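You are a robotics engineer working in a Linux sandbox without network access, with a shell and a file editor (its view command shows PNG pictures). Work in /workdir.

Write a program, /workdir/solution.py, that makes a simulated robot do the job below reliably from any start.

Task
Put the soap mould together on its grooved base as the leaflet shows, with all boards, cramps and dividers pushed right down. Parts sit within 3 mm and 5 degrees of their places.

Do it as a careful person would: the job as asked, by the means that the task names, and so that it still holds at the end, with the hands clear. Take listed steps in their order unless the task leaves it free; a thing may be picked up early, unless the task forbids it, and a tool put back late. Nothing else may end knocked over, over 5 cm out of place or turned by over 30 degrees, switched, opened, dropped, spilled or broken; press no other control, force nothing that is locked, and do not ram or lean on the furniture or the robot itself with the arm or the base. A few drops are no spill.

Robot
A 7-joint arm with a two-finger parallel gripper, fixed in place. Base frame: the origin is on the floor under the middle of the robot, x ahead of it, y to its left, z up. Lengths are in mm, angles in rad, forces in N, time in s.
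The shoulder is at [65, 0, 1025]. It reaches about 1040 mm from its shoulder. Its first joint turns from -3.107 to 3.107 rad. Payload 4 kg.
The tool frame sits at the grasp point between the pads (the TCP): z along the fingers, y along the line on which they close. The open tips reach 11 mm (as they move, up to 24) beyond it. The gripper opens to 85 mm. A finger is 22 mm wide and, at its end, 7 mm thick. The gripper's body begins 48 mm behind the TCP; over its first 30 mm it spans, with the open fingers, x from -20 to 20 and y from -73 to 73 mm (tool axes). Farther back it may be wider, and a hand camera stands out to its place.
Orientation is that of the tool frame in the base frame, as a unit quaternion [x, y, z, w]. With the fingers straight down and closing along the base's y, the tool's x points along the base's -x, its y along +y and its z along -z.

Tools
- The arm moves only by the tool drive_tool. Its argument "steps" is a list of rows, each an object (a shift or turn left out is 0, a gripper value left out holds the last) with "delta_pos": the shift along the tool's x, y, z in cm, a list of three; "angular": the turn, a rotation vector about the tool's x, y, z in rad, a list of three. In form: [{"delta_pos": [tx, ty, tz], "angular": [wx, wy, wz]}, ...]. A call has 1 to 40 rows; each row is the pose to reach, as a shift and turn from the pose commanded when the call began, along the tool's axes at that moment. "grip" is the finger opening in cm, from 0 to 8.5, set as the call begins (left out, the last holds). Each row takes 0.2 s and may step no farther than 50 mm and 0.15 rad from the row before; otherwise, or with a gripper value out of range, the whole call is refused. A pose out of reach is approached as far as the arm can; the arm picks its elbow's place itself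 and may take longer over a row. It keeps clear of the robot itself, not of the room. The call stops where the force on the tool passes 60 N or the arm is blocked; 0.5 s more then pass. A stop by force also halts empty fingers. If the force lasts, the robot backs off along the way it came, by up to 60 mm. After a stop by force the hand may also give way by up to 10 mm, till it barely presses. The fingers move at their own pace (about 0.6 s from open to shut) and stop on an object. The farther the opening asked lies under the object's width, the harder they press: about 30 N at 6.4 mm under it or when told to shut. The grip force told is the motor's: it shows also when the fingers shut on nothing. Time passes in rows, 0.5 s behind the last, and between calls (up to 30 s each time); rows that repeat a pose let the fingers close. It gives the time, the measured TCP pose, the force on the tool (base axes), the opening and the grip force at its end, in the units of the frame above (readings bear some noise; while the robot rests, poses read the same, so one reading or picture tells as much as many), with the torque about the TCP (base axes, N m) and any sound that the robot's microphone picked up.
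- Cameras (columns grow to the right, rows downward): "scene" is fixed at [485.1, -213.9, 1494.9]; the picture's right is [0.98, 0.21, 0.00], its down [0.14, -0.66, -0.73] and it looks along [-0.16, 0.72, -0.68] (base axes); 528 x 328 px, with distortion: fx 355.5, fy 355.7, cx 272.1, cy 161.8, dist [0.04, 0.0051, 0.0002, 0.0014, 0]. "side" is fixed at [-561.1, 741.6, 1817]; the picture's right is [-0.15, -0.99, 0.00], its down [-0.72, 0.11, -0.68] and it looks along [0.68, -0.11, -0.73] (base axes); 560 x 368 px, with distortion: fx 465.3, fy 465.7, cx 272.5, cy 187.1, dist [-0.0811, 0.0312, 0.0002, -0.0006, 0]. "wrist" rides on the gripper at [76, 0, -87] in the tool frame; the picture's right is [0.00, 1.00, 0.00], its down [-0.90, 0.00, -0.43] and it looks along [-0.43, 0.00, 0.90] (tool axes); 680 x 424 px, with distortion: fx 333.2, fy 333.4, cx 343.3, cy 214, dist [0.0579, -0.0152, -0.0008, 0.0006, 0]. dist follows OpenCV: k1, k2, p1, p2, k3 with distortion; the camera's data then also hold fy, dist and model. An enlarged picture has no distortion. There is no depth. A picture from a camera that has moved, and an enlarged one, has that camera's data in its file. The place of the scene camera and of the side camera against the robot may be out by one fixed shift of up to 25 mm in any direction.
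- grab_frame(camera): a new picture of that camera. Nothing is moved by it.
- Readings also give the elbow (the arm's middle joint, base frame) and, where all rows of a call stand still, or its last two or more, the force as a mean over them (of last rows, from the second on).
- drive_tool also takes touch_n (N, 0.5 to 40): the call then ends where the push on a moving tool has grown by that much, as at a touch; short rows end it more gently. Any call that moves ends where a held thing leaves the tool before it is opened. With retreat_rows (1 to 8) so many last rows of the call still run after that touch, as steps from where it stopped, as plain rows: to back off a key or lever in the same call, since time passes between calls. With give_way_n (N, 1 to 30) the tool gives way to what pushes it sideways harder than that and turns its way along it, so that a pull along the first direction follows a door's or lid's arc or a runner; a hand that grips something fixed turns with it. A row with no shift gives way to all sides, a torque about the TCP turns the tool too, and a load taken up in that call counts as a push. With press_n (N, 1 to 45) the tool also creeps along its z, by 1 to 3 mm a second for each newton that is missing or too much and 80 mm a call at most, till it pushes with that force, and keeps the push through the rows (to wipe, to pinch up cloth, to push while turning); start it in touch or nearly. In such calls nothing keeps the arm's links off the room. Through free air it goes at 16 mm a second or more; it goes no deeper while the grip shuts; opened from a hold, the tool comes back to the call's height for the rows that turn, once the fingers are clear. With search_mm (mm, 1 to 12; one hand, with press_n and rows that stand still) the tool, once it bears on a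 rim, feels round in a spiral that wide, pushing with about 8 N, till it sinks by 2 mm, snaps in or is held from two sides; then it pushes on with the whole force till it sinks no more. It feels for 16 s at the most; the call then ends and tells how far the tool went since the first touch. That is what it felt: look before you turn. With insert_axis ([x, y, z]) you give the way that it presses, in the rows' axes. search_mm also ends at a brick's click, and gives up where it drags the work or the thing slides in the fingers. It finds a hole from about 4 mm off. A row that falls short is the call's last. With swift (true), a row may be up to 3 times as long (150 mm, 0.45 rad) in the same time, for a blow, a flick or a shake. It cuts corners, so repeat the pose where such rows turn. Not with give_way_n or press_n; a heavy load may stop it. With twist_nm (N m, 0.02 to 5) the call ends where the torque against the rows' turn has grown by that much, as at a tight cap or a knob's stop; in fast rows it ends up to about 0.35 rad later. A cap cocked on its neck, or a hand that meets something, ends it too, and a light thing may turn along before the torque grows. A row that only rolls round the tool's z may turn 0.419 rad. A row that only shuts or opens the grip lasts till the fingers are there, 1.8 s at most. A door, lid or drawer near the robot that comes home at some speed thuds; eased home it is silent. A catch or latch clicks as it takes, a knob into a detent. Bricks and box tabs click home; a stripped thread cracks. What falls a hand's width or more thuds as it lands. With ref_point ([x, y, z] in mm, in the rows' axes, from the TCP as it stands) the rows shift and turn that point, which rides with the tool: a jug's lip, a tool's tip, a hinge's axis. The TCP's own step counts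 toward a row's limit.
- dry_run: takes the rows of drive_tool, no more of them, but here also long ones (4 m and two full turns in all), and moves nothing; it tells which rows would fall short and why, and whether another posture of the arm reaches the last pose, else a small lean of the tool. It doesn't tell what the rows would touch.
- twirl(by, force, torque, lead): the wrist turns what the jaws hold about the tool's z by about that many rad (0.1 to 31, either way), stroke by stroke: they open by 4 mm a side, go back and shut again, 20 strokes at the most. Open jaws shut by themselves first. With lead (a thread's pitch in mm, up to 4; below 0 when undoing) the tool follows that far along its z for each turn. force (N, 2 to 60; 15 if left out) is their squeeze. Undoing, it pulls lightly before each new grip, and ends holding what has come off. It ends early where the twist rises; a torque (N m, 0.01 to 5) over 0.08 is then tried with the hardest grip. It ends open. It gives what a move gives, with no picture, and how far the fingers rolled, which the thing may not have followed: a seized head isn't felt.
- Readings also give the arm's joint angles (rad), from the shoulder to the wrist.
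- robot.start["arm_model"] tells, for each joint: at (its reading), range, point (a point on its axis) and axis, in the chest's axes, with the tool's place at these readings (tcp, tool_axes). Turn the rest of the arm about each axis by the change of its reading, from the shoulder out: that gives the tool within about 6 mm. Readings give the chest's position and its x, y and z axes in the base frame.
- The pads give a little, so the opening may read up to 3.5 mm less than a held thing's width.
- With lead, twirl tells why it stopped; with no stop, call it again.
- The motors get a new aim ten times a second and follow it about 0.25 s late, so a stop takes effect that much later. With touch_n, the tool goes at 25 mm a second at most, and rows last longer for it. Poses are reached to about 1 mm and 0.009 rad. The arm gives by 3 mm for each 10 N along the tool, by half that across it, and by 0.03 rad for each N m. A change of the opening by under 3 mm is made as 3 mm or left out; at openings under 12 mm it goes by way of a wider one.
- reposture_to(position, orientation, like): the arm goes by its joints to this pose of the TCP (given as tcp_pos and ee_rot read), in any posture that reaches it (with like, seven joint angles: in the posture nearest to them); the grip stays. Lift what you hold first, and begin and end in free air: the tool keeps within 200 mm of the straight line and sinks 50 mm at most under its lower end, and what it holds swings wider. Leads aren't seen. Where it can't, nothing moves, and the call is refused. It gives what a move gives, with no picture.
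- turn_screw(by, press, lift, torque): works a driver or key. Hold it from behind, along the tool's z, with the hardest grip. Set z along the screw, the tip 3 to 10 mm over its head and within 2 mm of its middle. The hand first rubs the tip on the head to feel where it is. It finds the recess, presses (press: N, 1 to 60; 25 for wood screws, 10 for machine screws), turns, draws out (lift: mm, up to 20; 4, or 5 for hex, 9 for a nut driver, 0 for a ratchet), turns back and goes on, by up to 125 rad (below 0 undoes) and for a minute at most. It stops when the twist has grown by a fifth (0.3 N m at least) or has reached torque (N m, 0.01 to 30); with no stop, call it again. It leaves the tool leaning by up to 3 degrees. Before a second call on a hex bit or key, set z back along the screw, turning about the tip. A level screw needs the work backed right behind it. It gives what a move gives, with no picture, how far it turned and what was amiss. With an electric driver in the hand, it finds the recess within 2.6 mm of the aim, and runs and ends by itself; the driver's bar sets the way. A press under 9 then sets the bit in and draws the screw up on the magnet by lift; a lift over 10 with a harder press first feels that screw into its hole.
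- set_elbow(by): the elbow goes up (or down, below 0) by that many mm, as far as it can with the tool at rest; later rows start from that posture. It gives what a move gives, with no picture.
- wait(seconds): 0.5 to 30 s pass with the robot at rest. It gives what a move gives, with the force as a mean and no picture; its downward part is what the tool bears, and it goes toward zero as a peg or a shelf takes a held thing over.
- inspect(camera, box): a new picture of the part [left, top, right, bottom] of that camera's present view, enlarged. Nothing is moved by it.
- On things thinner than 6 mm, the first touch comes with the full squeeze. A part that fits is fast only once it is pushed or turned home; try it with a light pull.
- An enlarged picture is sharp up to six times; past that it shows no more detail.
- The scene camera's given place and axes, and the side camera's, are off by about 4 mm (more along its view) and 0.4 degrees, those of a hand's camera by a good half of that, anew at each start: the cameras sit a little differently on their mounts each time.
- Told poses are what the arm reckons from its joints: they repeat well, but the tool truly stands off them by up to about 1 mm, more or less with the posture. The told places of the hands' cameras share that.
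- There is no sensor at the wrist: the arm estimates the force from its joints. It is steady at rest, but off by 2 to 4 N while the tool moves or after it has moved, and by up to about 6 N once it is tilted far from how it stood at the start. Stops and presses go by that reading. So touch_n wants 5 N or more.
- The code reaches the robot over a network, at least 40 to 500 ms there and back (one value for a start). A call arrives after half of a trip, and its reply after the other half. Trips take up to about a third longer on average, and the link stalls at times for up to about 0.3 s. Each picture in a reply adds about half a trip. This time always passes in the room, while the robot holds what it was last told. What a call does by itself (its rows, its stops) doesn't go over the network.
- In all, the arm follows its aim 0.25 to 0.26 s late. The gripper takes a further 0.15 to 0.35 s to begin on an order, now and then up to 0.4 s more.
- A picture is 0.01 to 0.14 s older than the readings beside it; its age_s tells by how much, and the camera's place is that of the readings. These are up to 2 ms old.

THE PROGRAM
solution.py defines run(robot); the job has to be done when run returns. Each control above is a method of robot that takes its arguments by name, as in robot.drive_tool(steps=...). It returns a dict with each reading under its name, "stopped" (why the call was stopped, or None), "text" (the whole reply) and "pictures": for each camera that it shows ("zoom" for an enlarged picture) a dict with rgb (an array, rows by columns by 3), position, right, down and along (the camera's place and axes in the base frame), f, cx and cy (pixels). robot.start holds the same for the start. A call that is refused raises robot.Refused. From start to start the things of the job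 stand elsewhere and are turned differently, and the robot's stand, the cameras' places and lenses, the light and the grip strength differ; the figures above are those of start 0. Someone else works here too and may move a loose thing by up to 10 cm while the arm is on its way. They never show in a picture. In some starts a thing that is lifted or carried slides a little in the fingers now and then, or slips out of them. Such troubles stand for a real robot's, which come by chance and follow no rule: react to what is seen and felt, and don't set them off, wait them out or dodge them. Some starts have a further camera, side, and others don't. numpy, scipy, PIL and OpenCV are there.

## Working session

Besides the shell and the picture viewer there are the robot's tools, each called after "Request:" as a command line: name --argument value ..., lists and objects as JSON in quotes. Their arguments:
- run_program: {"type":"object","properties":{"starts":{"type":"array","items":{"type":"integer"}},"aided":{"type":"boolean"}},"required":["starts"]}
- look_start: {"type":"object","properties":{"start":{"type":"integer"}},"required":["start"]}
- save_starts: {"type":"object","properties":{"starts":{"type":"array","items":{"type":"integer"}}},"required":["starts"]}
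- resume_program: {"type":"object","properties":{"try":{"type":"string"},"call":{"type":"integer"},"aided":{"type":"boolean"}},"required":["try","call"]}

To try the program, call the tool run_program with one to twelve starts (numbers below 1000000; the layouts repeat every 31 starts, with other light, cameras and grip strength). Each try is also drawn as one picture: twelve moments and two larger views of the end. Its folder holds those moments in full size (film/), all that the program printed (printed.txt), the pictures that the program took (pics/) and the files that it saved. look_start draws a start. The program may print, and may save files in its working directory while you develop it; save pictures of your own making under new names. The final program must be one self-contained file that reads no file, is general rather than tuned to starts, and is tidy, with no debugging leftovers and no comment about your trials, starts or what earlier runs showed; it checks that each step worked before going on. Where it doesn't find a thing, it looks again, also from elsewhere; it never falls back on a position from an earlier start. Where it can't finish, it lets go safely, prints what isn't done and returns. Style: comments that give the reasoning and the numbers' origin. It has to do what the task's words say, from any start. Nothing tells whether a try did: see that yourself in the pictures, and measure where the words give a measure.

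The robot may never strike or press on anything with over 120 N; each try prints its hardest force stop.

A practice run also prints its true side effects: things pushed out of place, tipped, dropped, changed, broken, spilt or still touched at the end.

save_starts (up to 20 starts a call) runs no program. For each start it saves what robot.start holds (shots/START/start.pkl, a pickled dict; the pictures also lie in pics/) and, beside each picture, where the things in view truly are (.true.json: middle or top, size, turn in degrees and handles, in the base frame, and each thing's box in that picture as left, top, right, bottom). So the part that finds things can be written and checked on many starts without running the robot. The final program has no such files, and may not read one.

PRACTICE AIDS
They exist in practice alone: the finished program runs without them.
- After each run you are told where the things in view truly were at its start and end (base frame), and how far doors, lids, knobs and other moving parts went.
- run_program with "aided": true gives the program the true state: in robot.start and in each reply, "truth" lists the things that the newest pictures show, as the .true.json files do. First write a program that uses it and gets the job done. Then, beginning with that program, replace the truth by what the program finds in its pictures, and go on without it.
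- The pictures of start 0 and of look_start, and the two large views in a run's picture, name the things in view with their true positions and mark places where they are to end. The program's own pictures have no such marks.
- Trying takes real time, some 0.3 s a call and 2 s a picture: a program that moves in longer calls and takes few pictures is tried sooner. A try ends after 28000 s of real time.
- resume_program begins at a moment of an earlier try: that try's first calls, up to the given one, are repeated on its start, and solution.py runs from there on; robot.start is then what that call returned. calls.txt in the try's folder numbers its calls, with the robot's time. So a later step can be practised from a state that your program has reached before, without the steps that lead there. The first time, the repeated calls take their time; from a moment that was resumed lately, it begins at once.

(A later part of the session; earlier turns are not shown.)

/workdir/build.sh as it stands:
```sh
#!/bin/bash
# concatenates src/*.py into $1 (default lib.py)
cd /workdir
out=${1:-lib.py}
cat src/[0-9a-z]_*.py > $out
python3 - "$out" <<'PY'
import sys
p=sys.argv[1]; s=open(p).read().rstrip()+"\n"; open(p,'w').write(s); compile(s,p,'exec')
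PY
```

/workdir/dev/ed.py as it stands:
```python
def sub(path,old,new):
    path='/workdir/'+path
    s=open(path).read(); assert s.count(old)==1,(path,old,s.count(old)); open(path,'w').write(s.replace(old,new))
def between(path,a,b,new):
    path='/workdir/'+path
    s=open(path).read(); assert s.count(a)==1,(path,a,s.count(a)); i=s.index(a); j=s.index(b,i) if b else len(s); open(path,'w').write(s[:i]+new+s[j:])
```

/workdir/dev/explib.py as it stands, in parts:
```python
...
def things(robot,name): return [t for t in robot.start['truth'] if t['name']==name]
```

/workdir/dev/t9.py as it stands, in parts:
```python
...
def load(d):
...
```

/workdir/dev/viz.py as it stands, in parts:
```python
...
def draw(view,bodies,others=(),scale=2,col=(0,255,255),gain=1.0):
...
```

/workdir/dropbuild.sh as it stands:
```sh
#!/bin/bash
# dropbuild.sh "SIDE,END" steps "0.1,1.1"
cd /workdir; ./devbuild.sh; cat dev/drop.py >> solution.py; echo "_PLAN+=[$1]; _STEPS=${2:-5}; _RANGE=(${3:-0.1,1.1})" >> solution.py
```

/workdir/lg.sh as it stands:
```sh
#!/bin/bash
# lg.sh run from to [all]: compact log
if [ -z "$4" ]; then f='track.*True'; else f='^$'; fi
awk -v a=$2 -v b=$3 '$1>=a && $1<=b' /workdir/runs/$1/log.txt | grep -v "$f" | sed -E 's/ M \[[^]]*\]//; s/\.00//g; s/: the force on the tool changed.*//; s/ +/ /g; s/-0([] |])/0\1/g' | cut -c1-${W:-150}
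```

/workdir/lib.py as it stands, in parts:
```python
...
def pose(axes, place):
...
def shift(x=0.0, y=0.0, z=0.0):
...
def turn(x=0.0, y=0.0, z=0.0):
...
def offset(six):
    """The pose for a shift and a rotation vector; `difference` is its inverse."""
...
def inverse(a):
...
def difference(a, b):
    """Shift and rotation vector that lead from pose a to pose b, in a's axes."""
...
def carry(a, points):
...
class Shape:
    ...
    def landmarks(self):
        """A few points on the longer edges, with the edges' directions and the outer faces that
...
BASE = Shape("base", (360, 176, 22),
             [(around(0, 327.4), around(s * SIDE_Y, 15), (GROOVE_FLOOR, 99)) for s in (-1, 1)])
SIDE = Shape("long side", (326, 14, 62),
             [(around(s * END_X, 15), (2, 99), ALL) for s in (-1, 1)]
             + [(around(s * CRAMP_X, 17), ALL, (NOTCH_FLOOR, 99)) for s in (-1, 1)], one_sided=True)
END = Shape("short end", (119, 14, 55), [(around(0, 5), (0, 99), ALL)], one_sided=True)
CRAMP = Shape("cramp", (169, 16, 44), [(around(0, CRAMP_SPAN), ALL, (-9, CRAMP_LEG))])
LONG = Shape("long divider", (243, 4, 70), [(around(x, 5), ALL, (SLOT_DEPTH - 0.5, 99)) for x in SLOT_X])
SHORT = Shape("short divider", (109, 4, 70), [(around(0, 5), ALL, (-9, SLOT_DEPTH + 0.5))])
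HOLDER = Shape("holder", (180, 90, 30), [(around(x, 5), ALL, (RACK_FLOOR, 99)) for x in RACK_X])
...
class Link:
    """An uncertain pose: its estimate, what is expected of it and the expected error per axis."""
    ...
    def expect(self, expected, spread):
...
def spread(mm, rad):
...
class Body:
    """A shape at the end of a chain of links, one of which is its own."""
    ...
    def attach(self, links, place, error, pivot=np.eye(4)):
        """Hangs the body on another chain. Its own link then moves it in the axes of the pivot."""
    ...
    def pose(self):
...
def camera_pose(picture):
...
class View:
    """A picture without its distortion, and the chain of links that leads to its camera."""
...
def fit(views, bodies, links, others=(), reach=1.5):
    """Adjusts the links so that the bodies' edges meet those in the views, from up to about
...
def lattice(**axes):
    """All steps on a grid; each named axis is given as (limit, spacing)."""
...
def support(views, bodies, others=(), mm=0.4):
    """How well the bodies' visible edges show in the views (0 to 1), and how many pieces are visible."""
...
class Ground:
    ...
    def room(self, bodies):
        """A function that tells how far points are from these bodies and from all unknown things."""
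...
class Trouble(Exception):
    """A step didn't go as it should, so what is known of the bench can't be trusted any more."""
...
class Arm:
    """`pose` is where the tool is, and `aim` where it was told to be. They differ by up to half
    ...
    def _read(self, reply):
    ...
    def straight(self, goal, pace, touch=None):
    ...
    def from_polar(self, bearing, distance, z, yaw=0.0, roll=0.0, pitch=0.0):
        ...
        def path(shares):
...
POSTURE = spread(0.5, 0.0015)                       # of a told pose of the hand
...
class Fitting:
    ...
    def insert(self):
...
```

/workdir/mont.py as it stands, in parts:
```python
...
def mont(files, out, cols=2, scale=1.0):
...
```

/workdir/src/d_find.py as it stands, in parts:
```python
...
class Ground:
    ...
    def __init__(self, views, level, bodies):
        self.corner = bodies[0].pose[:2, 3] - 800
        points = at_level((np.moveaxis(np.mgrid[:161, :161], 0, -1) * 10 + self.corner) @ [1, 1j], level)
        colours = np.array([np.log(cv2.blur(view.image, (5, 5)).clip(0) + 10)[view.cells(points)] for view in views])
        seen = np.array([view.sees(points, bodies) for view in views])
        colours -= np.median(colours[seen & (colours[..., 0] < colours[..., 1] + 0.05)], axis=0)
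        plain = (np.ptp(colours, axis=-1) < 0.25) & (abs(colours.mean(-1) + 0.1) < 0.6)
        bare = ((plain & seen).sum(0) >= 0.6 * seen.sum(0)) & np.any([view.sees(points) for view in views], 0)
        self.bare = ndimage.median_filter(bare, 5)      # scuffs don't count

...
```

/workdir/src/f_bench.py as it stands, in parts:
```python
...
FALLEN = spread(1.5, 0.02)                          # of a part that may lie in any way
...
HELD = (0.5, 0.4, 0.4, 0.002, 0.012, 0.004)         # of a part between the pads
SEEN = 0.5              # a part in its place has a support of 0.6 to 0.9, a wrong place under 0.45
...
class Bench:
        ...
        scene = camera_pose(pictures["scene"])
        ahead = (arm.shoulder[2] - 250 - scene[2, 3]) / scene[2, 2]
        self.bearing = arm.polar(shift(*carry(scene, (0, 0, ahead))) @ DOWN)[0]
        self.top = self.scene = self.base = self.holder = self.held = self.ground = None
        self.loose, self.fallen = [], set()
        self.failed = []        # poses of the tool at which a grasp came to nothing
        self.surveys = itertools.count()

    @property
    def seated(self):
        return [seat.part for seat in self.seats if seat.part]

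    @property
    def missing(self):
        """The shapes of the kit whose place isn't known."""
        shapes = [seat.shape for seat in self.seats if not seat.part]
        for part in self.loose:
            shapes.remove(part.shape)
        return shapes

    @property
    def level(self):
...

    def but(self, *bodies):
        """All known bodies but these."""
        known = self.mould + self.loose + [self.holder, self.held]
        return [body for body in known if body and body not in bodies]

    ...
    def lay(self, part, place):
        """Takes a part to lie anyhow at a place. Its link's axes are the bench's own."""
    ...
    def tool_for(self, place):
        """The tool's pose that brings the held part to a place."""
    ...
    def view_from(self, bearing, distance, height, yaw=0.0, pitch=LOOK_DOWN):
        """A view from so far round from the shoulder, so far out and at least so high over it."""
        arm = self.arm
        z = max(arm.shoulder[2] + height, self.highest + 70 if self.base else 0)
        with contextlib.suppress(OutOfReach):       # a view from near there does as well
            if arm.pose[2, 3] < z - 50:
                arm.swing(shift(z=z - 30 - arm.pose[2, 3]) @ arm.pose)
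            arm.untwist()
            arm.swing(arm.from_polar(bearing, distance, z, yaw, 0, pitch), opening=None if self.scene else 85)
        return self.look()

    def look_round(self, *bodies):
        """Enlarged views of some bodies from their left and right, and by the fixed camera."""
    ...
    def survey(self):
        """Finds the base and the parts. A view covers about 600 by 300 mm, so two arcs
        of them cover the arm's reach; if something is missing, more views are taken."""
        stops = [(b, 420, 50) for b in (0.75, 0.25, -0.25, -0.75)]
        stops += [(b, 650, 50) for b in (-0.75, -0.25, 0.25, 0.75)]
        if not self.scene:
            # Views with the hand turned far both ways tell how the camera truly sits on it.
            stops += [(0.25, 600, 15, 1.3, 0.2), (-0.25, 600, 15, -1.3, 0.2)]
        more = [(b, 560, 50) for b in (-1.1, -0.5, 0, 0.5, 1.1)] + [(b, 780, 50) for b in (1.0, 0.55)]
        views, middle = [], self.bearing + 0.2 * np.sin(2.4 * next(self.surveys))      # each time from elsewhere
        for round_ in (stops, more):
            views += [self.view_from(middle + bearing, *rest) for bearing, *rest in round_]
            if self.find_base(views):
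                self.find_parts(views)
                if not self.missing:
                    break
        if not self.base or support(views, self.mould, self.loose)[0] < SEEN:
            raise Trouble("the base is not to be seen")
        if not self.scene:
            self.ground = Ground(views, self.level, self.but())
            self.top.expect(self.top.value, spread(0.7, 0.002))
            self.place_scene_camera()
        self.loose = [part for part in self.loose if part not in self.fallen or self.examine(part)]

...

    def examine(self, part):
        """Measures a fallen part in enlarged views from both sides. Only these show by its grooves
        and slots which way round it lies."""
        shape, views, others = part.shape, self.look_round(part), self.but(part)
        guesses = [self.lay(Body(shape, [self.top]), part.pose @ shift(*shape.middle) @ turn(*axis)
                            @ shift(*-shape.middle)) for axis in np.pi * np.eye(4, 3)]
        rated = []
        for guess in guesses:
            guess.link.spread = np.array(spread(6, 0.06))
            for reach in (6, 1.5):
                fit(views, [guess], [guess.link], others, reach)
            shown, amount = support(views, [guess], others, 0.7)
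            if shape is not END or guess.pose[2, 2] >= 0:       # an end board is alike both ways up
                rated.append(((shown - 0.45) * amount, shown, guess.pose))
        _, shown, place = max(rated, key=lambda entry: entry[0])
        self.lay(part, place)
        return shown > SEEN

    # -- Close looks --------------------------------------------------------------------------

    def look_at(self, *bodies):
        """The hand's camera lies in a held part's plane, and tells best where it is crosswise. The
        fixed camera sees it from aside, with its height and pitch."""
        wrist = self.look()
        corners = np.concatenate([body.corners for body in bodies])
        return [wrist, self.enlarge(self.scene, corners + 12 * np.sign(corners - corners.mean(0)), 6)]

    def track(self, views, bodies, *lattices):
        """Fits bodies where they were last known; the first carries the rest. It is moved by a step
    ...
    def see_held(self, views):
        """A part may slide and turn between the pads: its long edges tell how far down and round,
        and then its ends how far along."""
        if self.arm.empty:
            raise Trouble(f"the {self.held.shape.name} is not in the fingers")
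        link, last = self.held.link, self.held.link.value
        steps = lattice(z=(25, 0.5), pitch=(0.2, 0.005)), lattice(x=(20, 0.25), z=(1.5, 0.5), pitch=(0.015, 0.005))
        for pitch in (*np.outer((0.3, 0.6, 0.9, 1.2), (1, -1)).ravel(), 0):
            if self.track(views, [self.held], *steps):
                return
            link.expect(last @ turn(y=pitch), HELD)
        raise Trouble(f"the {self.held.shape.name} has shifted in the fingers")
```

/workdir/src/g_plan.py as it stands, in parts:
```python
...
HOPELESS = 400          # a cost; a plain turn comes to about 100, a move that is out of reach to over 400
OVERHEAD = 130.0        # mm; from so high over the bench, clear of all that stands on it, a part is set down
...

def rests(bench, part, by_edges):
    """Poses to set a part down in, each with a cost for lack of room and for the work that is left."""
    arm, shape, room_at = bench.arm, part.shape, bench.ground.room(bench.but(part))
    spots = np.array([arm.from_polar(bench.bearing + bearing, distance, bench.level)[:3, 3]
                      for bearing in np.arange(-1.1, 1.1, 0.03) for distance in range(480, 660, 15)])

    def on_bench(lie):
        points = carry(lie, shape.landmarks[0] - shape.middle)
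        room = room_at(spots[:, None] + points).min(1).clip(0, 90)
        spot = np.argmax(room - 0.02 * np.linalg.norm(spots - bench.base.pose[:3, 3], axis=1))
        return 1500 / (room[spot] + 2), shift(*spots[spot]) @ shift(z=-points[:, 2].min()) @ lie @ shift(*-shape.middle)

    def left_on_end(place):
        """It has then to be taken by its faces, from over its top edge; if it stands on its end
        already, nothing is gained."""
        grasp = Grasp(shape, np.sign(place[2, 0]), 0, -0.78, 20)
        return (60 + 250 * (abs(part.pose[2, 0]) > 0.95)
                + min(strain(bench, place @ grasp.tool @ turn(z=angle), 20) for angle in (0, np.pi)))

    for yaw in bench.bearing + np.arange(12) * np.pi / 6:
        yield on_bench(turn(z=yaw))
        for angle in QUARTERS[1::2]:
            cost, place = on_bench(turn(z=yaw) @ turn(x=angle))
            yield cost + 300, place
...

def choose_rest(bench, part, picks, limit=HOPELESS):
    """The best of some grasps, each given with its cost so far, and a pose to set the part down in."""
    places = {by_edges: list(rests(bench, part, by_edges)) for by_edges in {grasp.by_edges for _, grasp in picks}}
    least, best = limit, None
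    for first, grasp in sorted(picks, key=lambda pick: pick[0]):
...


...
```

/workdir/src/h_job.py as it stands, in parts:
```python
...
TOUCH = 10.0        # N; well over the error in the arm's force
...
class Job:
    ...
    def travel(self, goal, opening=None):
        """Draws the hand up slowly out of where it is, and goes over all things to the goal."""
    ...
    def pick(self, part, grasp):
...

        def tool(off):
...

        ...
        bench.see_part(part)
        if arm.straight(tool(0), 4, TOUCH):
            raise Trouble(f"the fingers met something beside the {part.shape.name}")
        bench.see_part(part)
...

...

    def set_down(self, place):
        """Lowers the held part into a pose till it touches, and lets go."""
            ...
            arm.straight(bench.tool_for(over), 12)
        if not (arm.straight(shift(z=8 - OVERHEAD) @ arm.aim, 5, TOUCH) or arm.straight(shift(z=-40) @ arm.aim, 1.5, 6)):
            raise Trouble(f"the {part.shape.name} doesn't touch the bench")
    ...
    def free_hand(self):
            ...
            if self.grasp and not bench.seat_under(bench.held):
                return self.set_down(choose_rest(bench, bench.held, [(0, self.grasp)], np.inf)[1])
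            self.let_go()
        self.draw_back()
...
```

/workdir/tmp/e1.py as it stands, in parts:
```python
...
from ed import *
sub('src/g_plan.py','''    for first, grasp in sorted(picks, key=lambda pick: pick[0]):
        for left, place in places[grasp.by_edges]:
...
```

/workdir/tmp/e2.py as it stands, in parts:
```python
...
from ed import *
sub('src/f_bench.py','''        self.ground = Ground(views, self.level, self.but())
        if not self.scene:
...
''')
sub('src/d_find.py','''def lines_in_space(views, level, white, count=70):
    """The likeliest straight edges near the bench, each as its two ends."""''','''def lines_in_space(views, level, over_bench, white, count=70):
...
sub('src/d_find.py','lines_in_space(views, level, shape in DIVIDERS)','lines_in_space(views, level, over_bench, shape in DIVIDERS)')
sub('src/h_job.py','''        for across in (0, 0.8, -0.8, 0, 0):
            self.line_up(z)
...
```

```bash
cd /workdir && W=170 ./lg.sh 035_start0 76 120 all | grep -v "held False"; python3 dev/show.py runs/035_start0 3 0.62 98 99 102 103 105 106 110 116 117
```

```text
 76 193.5 drive [-46.13 207.38 -22.31|-211 0 442]x8 F [-2.4 -0.4 -0.2] w 0.0 
 79 193.5 EXAMINE long side True [332.1 455.2 751.0] up [ 0. -1. -0.08] miss [-1.12535566 1.79950959 7.98918547]
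 80 195.8 drive [-57.54 -105.12 -27.79|117 0 -246]x6 F [0.4 -2.1 -0.6] w 0.0 
 83 198.2 drive [-50.35 201.20 -24.13|-233 0 488]x8 F [-2.2 -0.1 -1.3] w 0.0 
 86 198.2 EXAMINE cramp True [398.2 340.9 750.1] up [-0. 1. -0.02] miss [-0.2095144 2.13598019 -0.0556222 ]
 86 198.2 SURVEY level 741.1 mount [-1.01 0.16 -0.33|-4 2 4] [('base', [447.0, 562.0, 741.0], 134), ('long side', [188.0, 682.0, 741.0], 48), ('long divider', [595.0, 334
 86 198.2 PICK long side [310.4 433.2 753.6] x -60.0 pitch 0.78 depth 110000000000004 roll 0
 87 201.1 drive [12.93 0 -27.07|0 0 0]x6 F [-0.9 -0.3 -2.1] w 0.0 
 88 208.9 drive [28.64 -159.10 183.39|1106 157 -1476]x36 {'grip': 7.3} F [-0.7 -3.4 -0.3] w 73.2 
 90 208.9 track long side True 0.68/20 0.51/28 [-0.99 0.22 -0.34|-5 15 7] top[0.51 0.66 0.30|0 1 0]
 91 210.7 drive [-34.98 5.66 55.96|15 7 5]x5 F [-0.1 -4.8 -1.6] w 73.2 
 93 210.7 track long side True 0.88/12 0.39/12 [0.08 0.08 2.34|5 -4 -7] top[0.44 0.44 0.70|-1 1 1]
 94 212.9 drive [1.73 -1.01 24.57|-6 0 0]x7 {'touch_n': 10.0} F [0.0 -4.9 -1.5] w 73.2 
 96 212.9 track long side True 0.91/12 0.36/12 [0.26 0.22 -0.10|5 -3 0] top[0.32 0.32 0.61|-1 0 0]
 97 214.9 drive [0 0 0|0 0 0]x4 {'grip': 0.0} F [0.1 -4.6 -1.6] w 63.3 
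 99 214.9 track long side held True 0.91/12 0.39/12 [0.38 0.09 -0.04|0 0 0] 
 99 214.9 track truth-est [0.4 -5.1 0.5] BAD
 99 214.9 SETDOWN [327.1 471.0 904.1] up [1.0 0.0 -0.0] polar [1.1 509.6 977.7 -2.6 0.0 -0.8 0.0]
 100 223.6 drive [270.97 -44.04 -196.22|-873 -365 1966]x39 F [0.0 -0.9 -2.0] w 62.7 
 101 229.5 drive [-35.32 -27.04 -4.69|680 -582 1624]x27 F [0.3 -4.7 -3.7] w 62.7 
 103 229.5 TROUBLE the long side has shifted in the fingers
 104 231.0 drive [0 0 0|0 0 0]x1 F [0.3 -4.6 -3.8] w 62.7 
 106 231.0 TROUBLE the long side has shifted in the fingers
 107 232.4 drive [0 0 0|0 0 0]x1 F [0.2 -4.7 -3.9] w 62.7 
 108 238.0 drive [86.89 0.01 85.64|0 0 0]x25 {'touch_n': 10.0} F [0.1 -4.8 -2.4] w 62.7 
 109 241.1 drive [28.49 0 28.08|0 0 0]x27 {'touch_n': 6} F [-0.2 -4.9 -1.5] w 62.7 stopped in row 13
 111 242.9 drive [0 0 0|0 0 0]x4 {'grip': 7.5} F [-0.3 -5.2 -1.3] w 75.3 
 111 242.9 let go, up [ 1. 01 -02] low -4.4
 112 244.7 drive [0 0 -45|0 0 0]x6 F [-0.9 -4.0 -4.5] w 75.3 
 112 244.7 PICK long side [327.6 471.9 900.4] x 0.0 pitch 0.78 depth 28 roll 0
 113 247.9 drive [-87.03 -0.25 -85.40|0 0 0]x9 F [-0.1 -4.8 -3.4] w 75.3 thud
 114 255.3 drive [-23.49 47.96 23.80|-1157 92 -2755]x34 {'grip': 2.5} F [0.4 -0.4 -0.5] w 25.2 
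 115 262.1 drive [11.77 -32.28 160.34|-685 -578 -1635]x31 {'grip': 2.5} F [-2.7 0.2 -0.7] w 25.2 
 117 262.1 track long side False 0.08/14 0.08/31 [0 0 0|0 0 0] top[0.32 0.32 0.61|-1 0 0]
 117 262.1 TROUBLE the long side is no longer where it was
 117 262.1 CAUGHT Trouble the long side is no longer where it was
 118 264.1 drive [0 0 -45|0 0 0]x6 F [-2.2 -0.2 -1.5] w 25.2 
 119 265.9 drive [-74.10 0.19 -74.03|1 1 0]x6 F [-3.0 -0.4 -1.0] w 25.2 
 120 272.0 drive [100.27 -30.26 -144.13|281 969 1603]x19 F [0.8 -2.2 -2.4] w 25.2 
```

View /workdir/tmp/a.png

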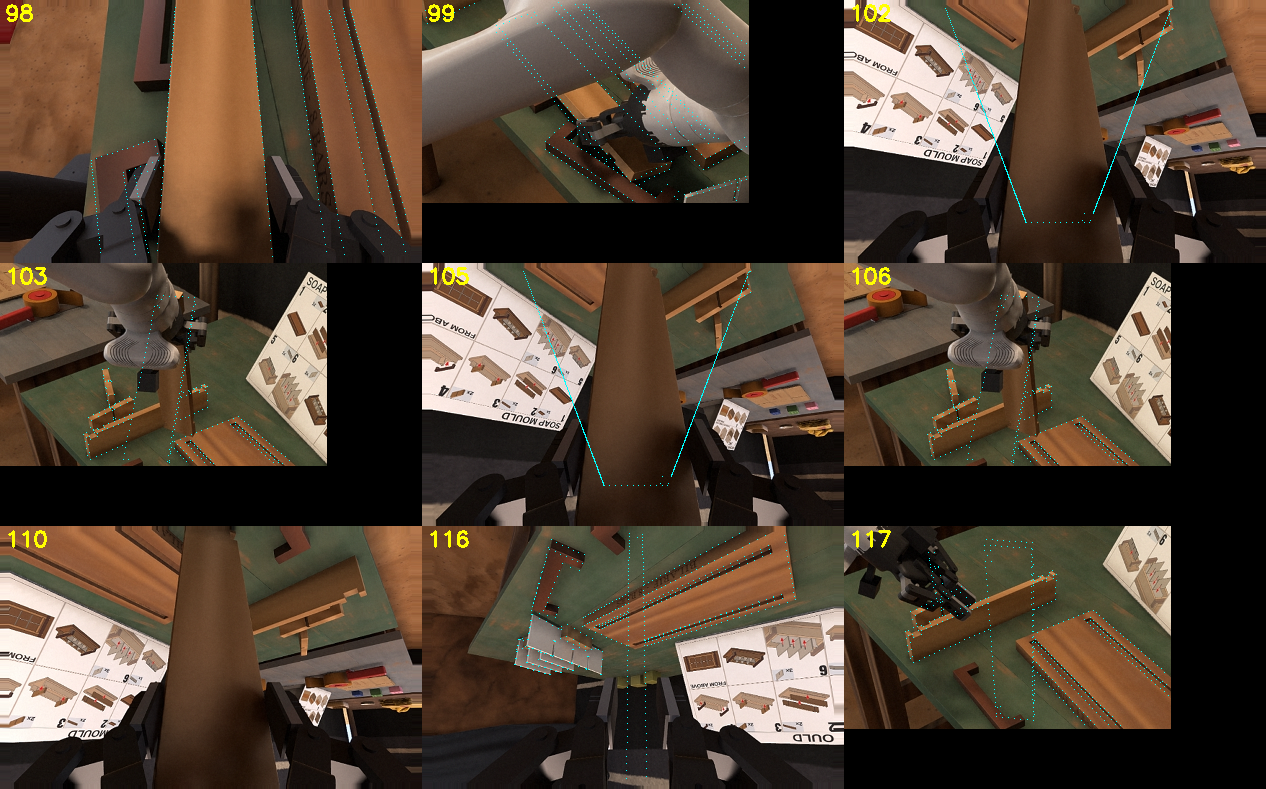

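```bash
cd /workdir && cat dev/viz.py | head -40; cat > dev/pic.py <<'EOF'
from viz import *
import glob,os
S={s.name:s for s in (BASE,SIDE,END,CRAMP,LONG,SHORT,HOLDER)}
class Run:
    def __init__(s,d):
        s.d='runs/'+d; s.start,s.REC,s.FITS=pickle.load(open(s.d+'/rec.pkl','rb'))
        s.FILES=sorted([f for f in glob.glob(s.d+'/pics/*.png') if '/000_' not in f],key=lambda f:int(os.path.basename(f).split('_')[0]))
    def picture(s,n):
        c,P=list(s.REC[n-1][2]['pictures'].items())[0]; P=dict(P)
        P['rgb']=cv2.imread(s.FILES[sum(1 for r in s.REC[:n] if r[2].get('pictures'))-1])[...,::-1]; return P
    def arm(s,n):
        import types
        a=Arm(types.SimpleNamespace(start=s.start)); a._read([r[2] for r in s.REC[:n] if 'tcp_pos' in r[2]][-1]); return a
    def view(s,n):
        f=[x for x in s.FITS if x[0]==n]; a=s.arm(n); P=s.picture(n)
        return View(P,[Link(f[-1][1] if f else camera_pose(P),POSTURE)],a.limbs if s.REC[n-1][1]['camera']=='scene' else [a.hand])
    def bodies(s,n,k=-1):
        return [Body(S[a],[Link(p,POSTURE)]) for a,p in [x for x in s.FITS if x[0]==n][k][2]]
    def truth(s,n): return [(t['name'],np.round(t['centre'],1)) for t in s.REC[n-1][2].get('truth') or []]
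EOF
cat > tmp/t.py <<'EOF'
import sys; sys.path.insert(0,'dev')
from pic import *
r=Run('035_start0'); ims=[]
for n in (98,102):
    views=[r.view(n),r.view(n+1)]; B=r.bodies(n,0); b=B[-1]; p0=b.pose; a=r.arm(n)
    piv=inverse(p0)@a.pose@shift(z=12); best=[]
    rng=np.random.default_rng(0)
    for k in range(60):
        b.attach([],p0@piv@offset(rng.normal(size=6)*(4,1,4,.03,.06,.03))@inverse(piv),spread(10,.1),piv)
        for reach in (8,2): fit(views,[b],[b.link],B[:-1],reach)
        s=support(views,[b],B[:-1]); best.append(((s[0]-.4)*s[1],s,b.pose))
    best.sort(key=lambda e:-e[0])
    for e in best[:3]: print(np.round(e[1],2),np.round(difference(p0@shift(*piv[:3,3]),e[2]@shift(*piv[:3,3])),3),carry(e[2],SIDE.middle).round(1),e[2][2,:3].round(3))
    print([t for t in r.truth(n) if 'side' in t[0]])
    b=Body(SIDE,[Link(best[0][2])]); ims+=[draw(v,[b],scale=0.9,col=(255,255,0)) for v in views]
mont(ims,'tmp/a.png',2)
EOF
python3 tmp/t.py
```

```text
import sys; sys.path.insert(0,'/workdir')
from lib import *
from mont import mont
import pickle
SH={'grooved mould base':(BASE,0),'long mould side':(SIDE,0),'short mould end':(END,90),'dark wooden cramp':(CRAMP,90),'long white divider':(LONG,0),'short white divider':(SHORT,90)}
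def true_pose(t):
    s,a=SH[t['name']]
    return s, shift(t['centre'][0],t['centre'][1],t['foot_top_z'][0])@turn(z=np.radians(t['yaw']+a))
def draw(view,bodies,others=(),scale=2,col=(0,255,255),gain=1.0):
    im=cv2.resize(np.clip(view.image*gain,0,255).astype(np.uint8)[...,::-1],None,fx=scale,fy=scale,interpolation=cv2.INTER_CUBIC).copy()
    for b in bodies:
        for e in carry(b.pose,b.shape.edges):
            px=view.project(e)[0]; n=int(np.clip(np.linalg.norm(px[1]-px[0])*scale/5,2,600))
            P=e[0]+(e[1]-e[0])*np.linspace(0,1,n)[:,None]
            ok=view.sees(P,list(bodies)+list(others))
            for u,v in (view.project(P[ok])[0]+0.5)*scale-0.5:
                im[int(round(v)),int(round(u))]=col
    return im
TOLD_MOUNT=pose(Rotation.from_matrix(np.array([[0,-.9027,-.4303],[1,0,0],[0,-.4303,.9027]])).as_matrix(),(75.5,0.3,-87.4))
def wrist_views(L,mount):
    views=[];hands=[]
    for l in L:
        P=l['pic']
        if 'dist' in P:
            cam=camera_pose(P); hand=Link(cam@inverse(TOLD_MOUNT),spread(0.3,0.001)); hands.append(hand)
        views.append(View(P,[hand,mount,Link(inverse(cam)@camera_pose(P),spread(1,1))]))
    return views,hands
[ 0.87 21.41] [ 0.18  -4.84   2.797 -0.249 -0.    -0.017] [333.3 456.8 757.7] [ 0.009 -0.943 -0.331]
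[ 0.87 21.28] [ 4.500e-02 -4.771e+00  2.860e+00 -2.530e-01 -1.000e-03 -1.400e-02] [333.2 456.9 757.8] [ 0.006 -0.942 -0.336]
[ 0.86 21.29] [-1.120e-01 -4.652e+00  2.975e+00 -2.590e-01 -2.000e-03 -1.100e-02] [333.1 457.1 757.9] [ 0.003 -0.94  -0.341]
[('long mould side', array([332., 458., 759.])), ('long mould side', array([187., 683., 773.]))]
[ 0.49 32.56] [-3.6714e+01  7.4240e+00  1.5940e+00 -2.5100e-01  1.8000e-02 -2.7300e-01] [ 296.4  493.1 1002.9] [0.963 0.264 0.05 ]
[ 0.39 31.51] [-14.78   -5.556   1.173  -0.305  -0.052  -0.092] [ 302.3  468.5 1021.2] [ 0.994  0.097 -0.038]
[ 0.38 21.93] [-11.132   5.815  -1.455   0.052  -0.016  -0.25 ] [ 296.4  490.4 1027.9] [ 0.969  0.245 -0.024]
[('long mould side', array([ 297.,  483., 1037.])), ('long mould side', array([187., 683., 773.]))]
```

View /workdir/tmp/a.png

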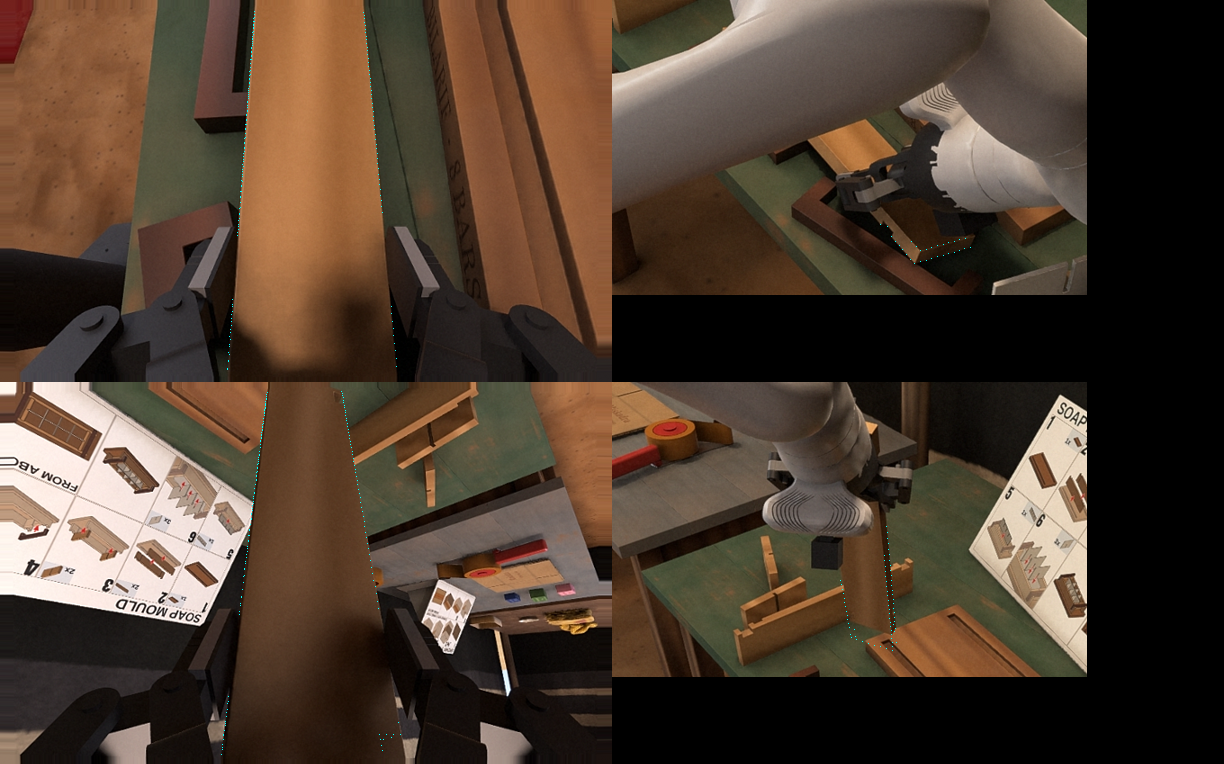

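```bash
cd /workdir && python3 dev/ground.py 035_start{0,2,3,4,6,10,12,15}; W=150 ./lg.sh 035_start4 225 445 | grep -E "EXAMINE|PICK|stopped in|TROUBLE" | cut -c1-170
```

```text
 237 384.8 EXAMINE cramp True [462.0 377.3 816.8] up [-0. 0.65 0.76] miss [ 0.01432511 -0.32602665 1.18895401]
 237 384.8 PICK cramp [473.1 368.4 800.0] x 0.0 pitch 0 depth 12 roll 0
 245 399.9 drive [0.14 -0.12 18.75|0 -1 -2]x5 {'touch_n': 10.0} F [3.0 -0.8 1.5] w 26.8 stopped in row 5
 245 399.9 TROUBLE the fingers met something beside the cramp
 270 441.7 EXAMINE cramp True [462.1 376.8 817.3] up [-0. 0.64 0.76] miss [-0.06638585 0.23298394 -0.30539095]
 270 441.7 PICK cramp [473.1 367.8 800.5] x 45.66666666666666 pitch 0 depth 12 roll 0
 278 456.6 drive [-0.05 -0.20 19.45|0 0 -1]x5 {'touch_n': 10.0} F [2.1 -0.3 1.0] w 26.8 stopped in row 5
 278 456.6 TROUBLE the fingers met something beside the cramp
 303 501.8 EXAMINE cramp True [462.5 376.8 817.1] up [-0. 0.64 0.76] miss [-0.51544921 0.19326048 -0.06632182]
 303 501.8 PICK cramp [473.5 367.8 800.3] x -22.833333333333336 pitch 0.40 depth 17.0 roll 0
 311 516.7 drive [-9.03 0.39 22.21|6 -12 1]x6 {'touch_n': 10.0} F [4.6 -0.1 -0.6] w 26.8 stopped in row 5
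 311 516.7 TROUBLE the fingers met something beside the cramp
 350 601.5 EXAMINE cramp True [462.5 376.8 816.9] up [ 0. -0.65 0.76] miss [-0.48109012 0.18884246 0.1397048 ]
 350 601.5 PICK cramp [473.5 367.8 800.1] x 22.83333333333333 pitch 0.40 depth 17.0 roll 0
 358 616.9 drive [-9.80 0.41 22.69|0 2 1]x7 {'touch_n': 10.0} F [3.5 -0.4 1.9] w 26.8 stopped in row 5
 358 616.9 TROUBLE the fingers met something beside the cramp
 397 703.7 EXAMINE cramp True [462.6 376.7 817.1] up [0. 0.64 0.76] miss [-0.55059229 0.30523231 -0.1309686 ]
 397 703.7 PICK cramp [473.5 367.7 800.3] x -45.66666666666667 pitch -0.40 depth 12 roll 0
 405 718.7 drive [7.60 0 17.89|-9 1 -1]x5 {'touch_n': 10.0} F [2.2 0.4 2.0] w 26.8 stopped in row 5
 405 718.7 TROUBLE the fingers met something beside the cramp
 408 727.6 TROUBLE the arm falls short
 431 767.5 EXAMINE cramp True [462.3 376.5 817.4] up [-0. -0.64 0.77] miss [-0.33913437 0.47711266 -0.41878385]
 431 767.5 PICK cramp [473.2 367.5 800.6] x 0.0 pitch 0.78 depth 13.0 roll 0
```

View /workdir/tmp/a.png

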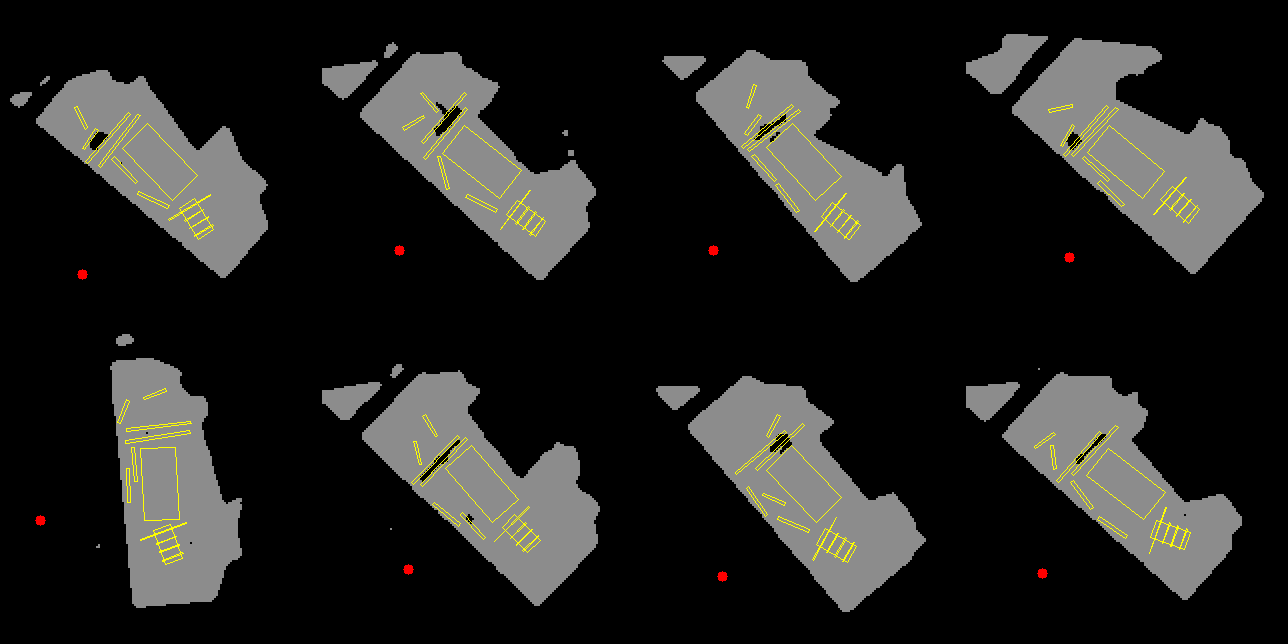

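```bash
cd /workdir && cat > tmp/e3.py <<'EOF'
import sys; sys.path.insert(0,'dev')
from ed import *
sub('src/d_find.py',"self.bare = ndimage.median_filter(bare, 5)      # scuffs don't count","self.bare = ndimage.grey_closing(ndimage.median_filter(bare, 5), 7)     # scuffs and shadows don't count")
between('src/f_bench.py','    def examine(self, part):','    # -- Close looks','''    def refit(self, views, body, steps):
        """Fits a body anew after each of these steps of its link, and keeps the best outcome if that
        shows in the views. Long edges leave a board free to roll, so one fit may well go astray."""
        link, others, rated = body.link, self.but(body), []
        last, error = link.value, link.spread
        for step in steps:
            link.expect(last @ offset(step), spread(8, 0.1))
            for reach in (7, 1.5):
                fit(views, [body], [link], others, reach)
            shown, amount = support(views, [body], others, 0.6)
            rated.append(((shown - SEEN) * amount, link.value))
        score, best = max(rated, key=lambda entry: entry[0])
        link.expect(best if score > 2 else last, error)
        return score > 2

    def examine(self, part):
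        """Measures a fallen part in enlarged views from both sides. Only these show by its grooves
        and slots which way round it lies; an end board is alike both ways up."""
        views = self.look_round(part)
        part.attach([], part.pose, FALLEN, shift(*part.shape.middle))
        flips = np.pi * np.eye(4, 6, 3)
        found = [self.refit(views, part, steps) for steps in (flips, lattice(y=(6, 6), roll=(0.4, 0.2)), flips)]
        if part.shape is END and part.pose[2, 2] < 0:
            part.link.value = part.link.value @ turn(y=np.pi)
        self.lay(part, part.pose)
        return any(found)

''')
between('src/f_bench.py','        link, last = self.held.link, self.held.link.value',None,'''        steps = lattice(z=(25, 0.5), pitch=(0.2, 0.005)), lattice(x=(20, 0.25), z=(1.5, 0.5), pitch=(0.015, 0.005))
        if not (self.track(views, [self.held], *steps)
                or self.refit(views, self.held, lattice(z=(8, 8), pitch=(1.3, 0.065)))):
            raise Trouble(f"the {self.held.shape.name} has shifted in the fingers")


''')
EOF
python3 tmp/e3.py; ./build.sh; cat > tmp/t.py <<'EOF'
import sys,time,types; sys.path.insert(0,'dev')
from pic import *
ims=[]
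def held(run,n,n0):
    r=Run(run); a=r.arm(n); views=[r.view(n),r.view(n+1)]; B=r.bodies(n0); b=B[-1]; a0=r.arm(n0)
    p0=a.pose@inverse(a0.pose)@b.pose; t=inverse(a0.pose)@b.pose
    y=t[1,:3]; z=np.array([0,0,1.]) if abs(y[1])>.9 else np.cross((1,0,0),y)
    piv=pose(np.c_[np.cross(y,z),y,z],(inverse(t)@shift(z=12))[:3,3]); piv[:3,:3]=Rotation.from_matrix(piv[:3,:3]).as_matrix()
    b.attach([],p0,HELD,piv); t0=time.time()
    ok=Bench.refit(types.SimpleNamespace(but=lambda *x:B[:-1]),views,b,lattice(z=(8, 8), pitch=(1.3, 0.065)))
    print(ok,'%.1fs'%(time.time()-t0),[np.round(support([v],[b],B[:-1]),2) for v in views],np.round(difference(p0@piv,b.pose@piv),3),carry(b.pose,b.shape.middle).round(1),b.pose[2,:3].round(3),[t[1] for t in r.truth(n) if 'side' in t[0]])
    ims.extend(draw(v,[b],scale=0.6,col=(255,255,0)) for v in views)
held('035_start0',102,98); held('032_start6',232,228); held('032_start6',235,228)
mont(ims,'tmp/a.png',2)
EOF
python3 tmp/t.py
```

```text
True 2.9s [array([ 0.68, 11.93]), array([ 0.63, 17.81])] [-3.805  2.698  3.212 -0.256 -0.285 -0.019] [ 296.4  483.5 1036.7] [0.96  0.276 0.053] [array([ 297.,  483., 1037.]), array([187., 683., 773.])]
True 2.5s [array([ 0.85, 12.65]), array([0., 0.])] [2.464 0.211 4.546 0.005 0.446 0.005] [ 593.  -244.4  843.8] [-0.425  0.001  0.905] [array([598., 176., 794.]), array([ 593., -244.,  844.])]
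True 2.8s [array([ 0.7 , 19.51]), array([0., 0.])] [ 4.844e+00  4.770e-01  6.272e+00 -6.000e-03  7.380e-01 -7.000e-03] [ 592.5 -243.9  844.3] [-0.413 -0.012  0.91 ] [array([598., 176., 794.]), array([ 592., -243.,  844.])]
```

```bash
cd /workdir && cat > tmp/e4.py <<'EOF'
import sys; sys.path.insert(0,'dev')
from ed import *
between('src/g_plan.py','def rests(bench, part, by_edges):','    def left_on_end','''def rests(bench, part, by_edges):
    """Poses to set a part down in, each with a cost for lack of room and for the work that is left."""
    arm, shape = bench.arm, part.shape
    room_at, bench_at = bench.ground.room(bench.but(part)), bench.ground.room([])
    spots = np.array([arm.from_polar(bench.bearing + bearing, distance, bench.level)[:3, 3]
                      for bearing in np.arange(-1.1, 1.1, 0.03) for distance in range(480, 660, 15)])

    def on_bench(lie):
        """The best spot. Should the part topple there, it had better not go over the bench's edge."""
        points = carry(lie, shape.landmarks[0] - shape.middle)
        toppled = np.outer((0.7, -0.7), lie[:3, 1]) * np.ptp(points[:, 2])
        costs = (1500 / (room_at(spots[:, None] + points).min(1).clip(0, 90) + 2)
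                 + 50 * (bench_at(spots[:, None] + toppled).min(1) < 5))
        spot = np.argmin(costs + 0.01 * np.linalg.norm(spots - bench.base.pose[:3, 3], axis=1))
        return costs[spot], shift(*spots[spot]) @ shift(z=-points[:, 2].min()) @ lie @ shift(*-shape.middle)

''')
between('src/g_plan.py','def choose_rest(','    least, best = limit','''def choose_rest(bench, part, picks, limit=HOPELESS, on_end=True):
    """The best of some grasps, each given with its cost so far, and a pose to set the part down in."""
    places = {by_edges: [rest for rest in rests(bench, part, by_edges) if on_end or abs(rest[1][2, 0]) < 0.5]
              for by_edges in {grasp.by_edges for _, grasp in picks}}
''')
between('src/h_job.py','    def set_down(self, place):','        if not (arm.straight(shift(z=8','''    def set_down(self, place, anyhow=False):
        """Lowers the held part into a pose till it touches, and lets go."""
        arm, bench, part = self.arm, self.bench, self.bench.held
        over = shift(z=bench.level + OVERHEAD - carry(place, part.shape.corners)[:, 2].min()) @ place
        self.travel(bench.tool_for(over))
        for _ in range(2):
            with contextlib.suppress(*[Trouble] * anyhow):
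                bench.see_held(bench.look_at(part))
                arm.straight(bench.tool_for(over), 12)
''')
sub('src/h_job.py','''                return self.set_down(choose_rest(bench, bench.held, [(0, self.grasp)], np.inf)[1])
''','''                self.grasp.tool = bench.tool_for(np.eye(4))
                _, place = choose_rest(bench, bench.held, [(0, self.grasp)], np.inf, on_end=False)
                return self.set_down(place, anyhow=True)
''')
sub('src/h_job.py','''        if arm.straight(tool(0), 4, TOUCH):
''','''        if arm.straight(tool(0), 4, TOUCH) and difference(arm.pose, tool(0))[2] > 2 + 0.3 * grasp.depth:
''')
sub('src/f_bench.py','''        stops = [(b, 420, 50) for b in (0.75, 0.25, -0.25, -0.75)]
        stops += [(b, 650, 50) for b in (-0.75, -0.25, 0.25, 0.75)]
''','''        height = max(50, self.clear_height)
        stops = [(b, 420, height) for b in (0.75, 0.25, -0.25, -0.75)]
        stops += [(b, 650, height) for b in (-0.75, -0.25, 0.25, 0.75)]
''')
sub('src/f_bench.py','''        more = [(b, 560, 50) for b in (-1.1, -0.5, 0, 0.5, 1.1)] + [(b, 780, 50) for b in (1.0, 0.55)]''','''        more = [(b, 560, height) for b in (-1.1, -0.5, 0, 0.5, 1.1)] + [(b, 780, height) for b in (1.0, 0.55)]''')
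sub('src/f_bench.py','''        z = max(arm.shoulder[2] + height, self.highest + 70 if self.base else 0)
''','''        z = arm.shoulder[2] + max(height, self.clear_height)
''')
sub('src/f_bench.py','''    def but(self, *bodies):''','''    @property
    def clear_height(self):
        """How high over the shoulder the empty hand passes all known things."""
        return self.highest + 70 - self.arm.shoulder[2] if self.base else 0

    def but(self, *bodies):''')
EOF
python3 tmp/e4.py; ./dropbuild.sh "LONG,SHORT" 5 "0.25,0.95"
```

```text
(no output)
```

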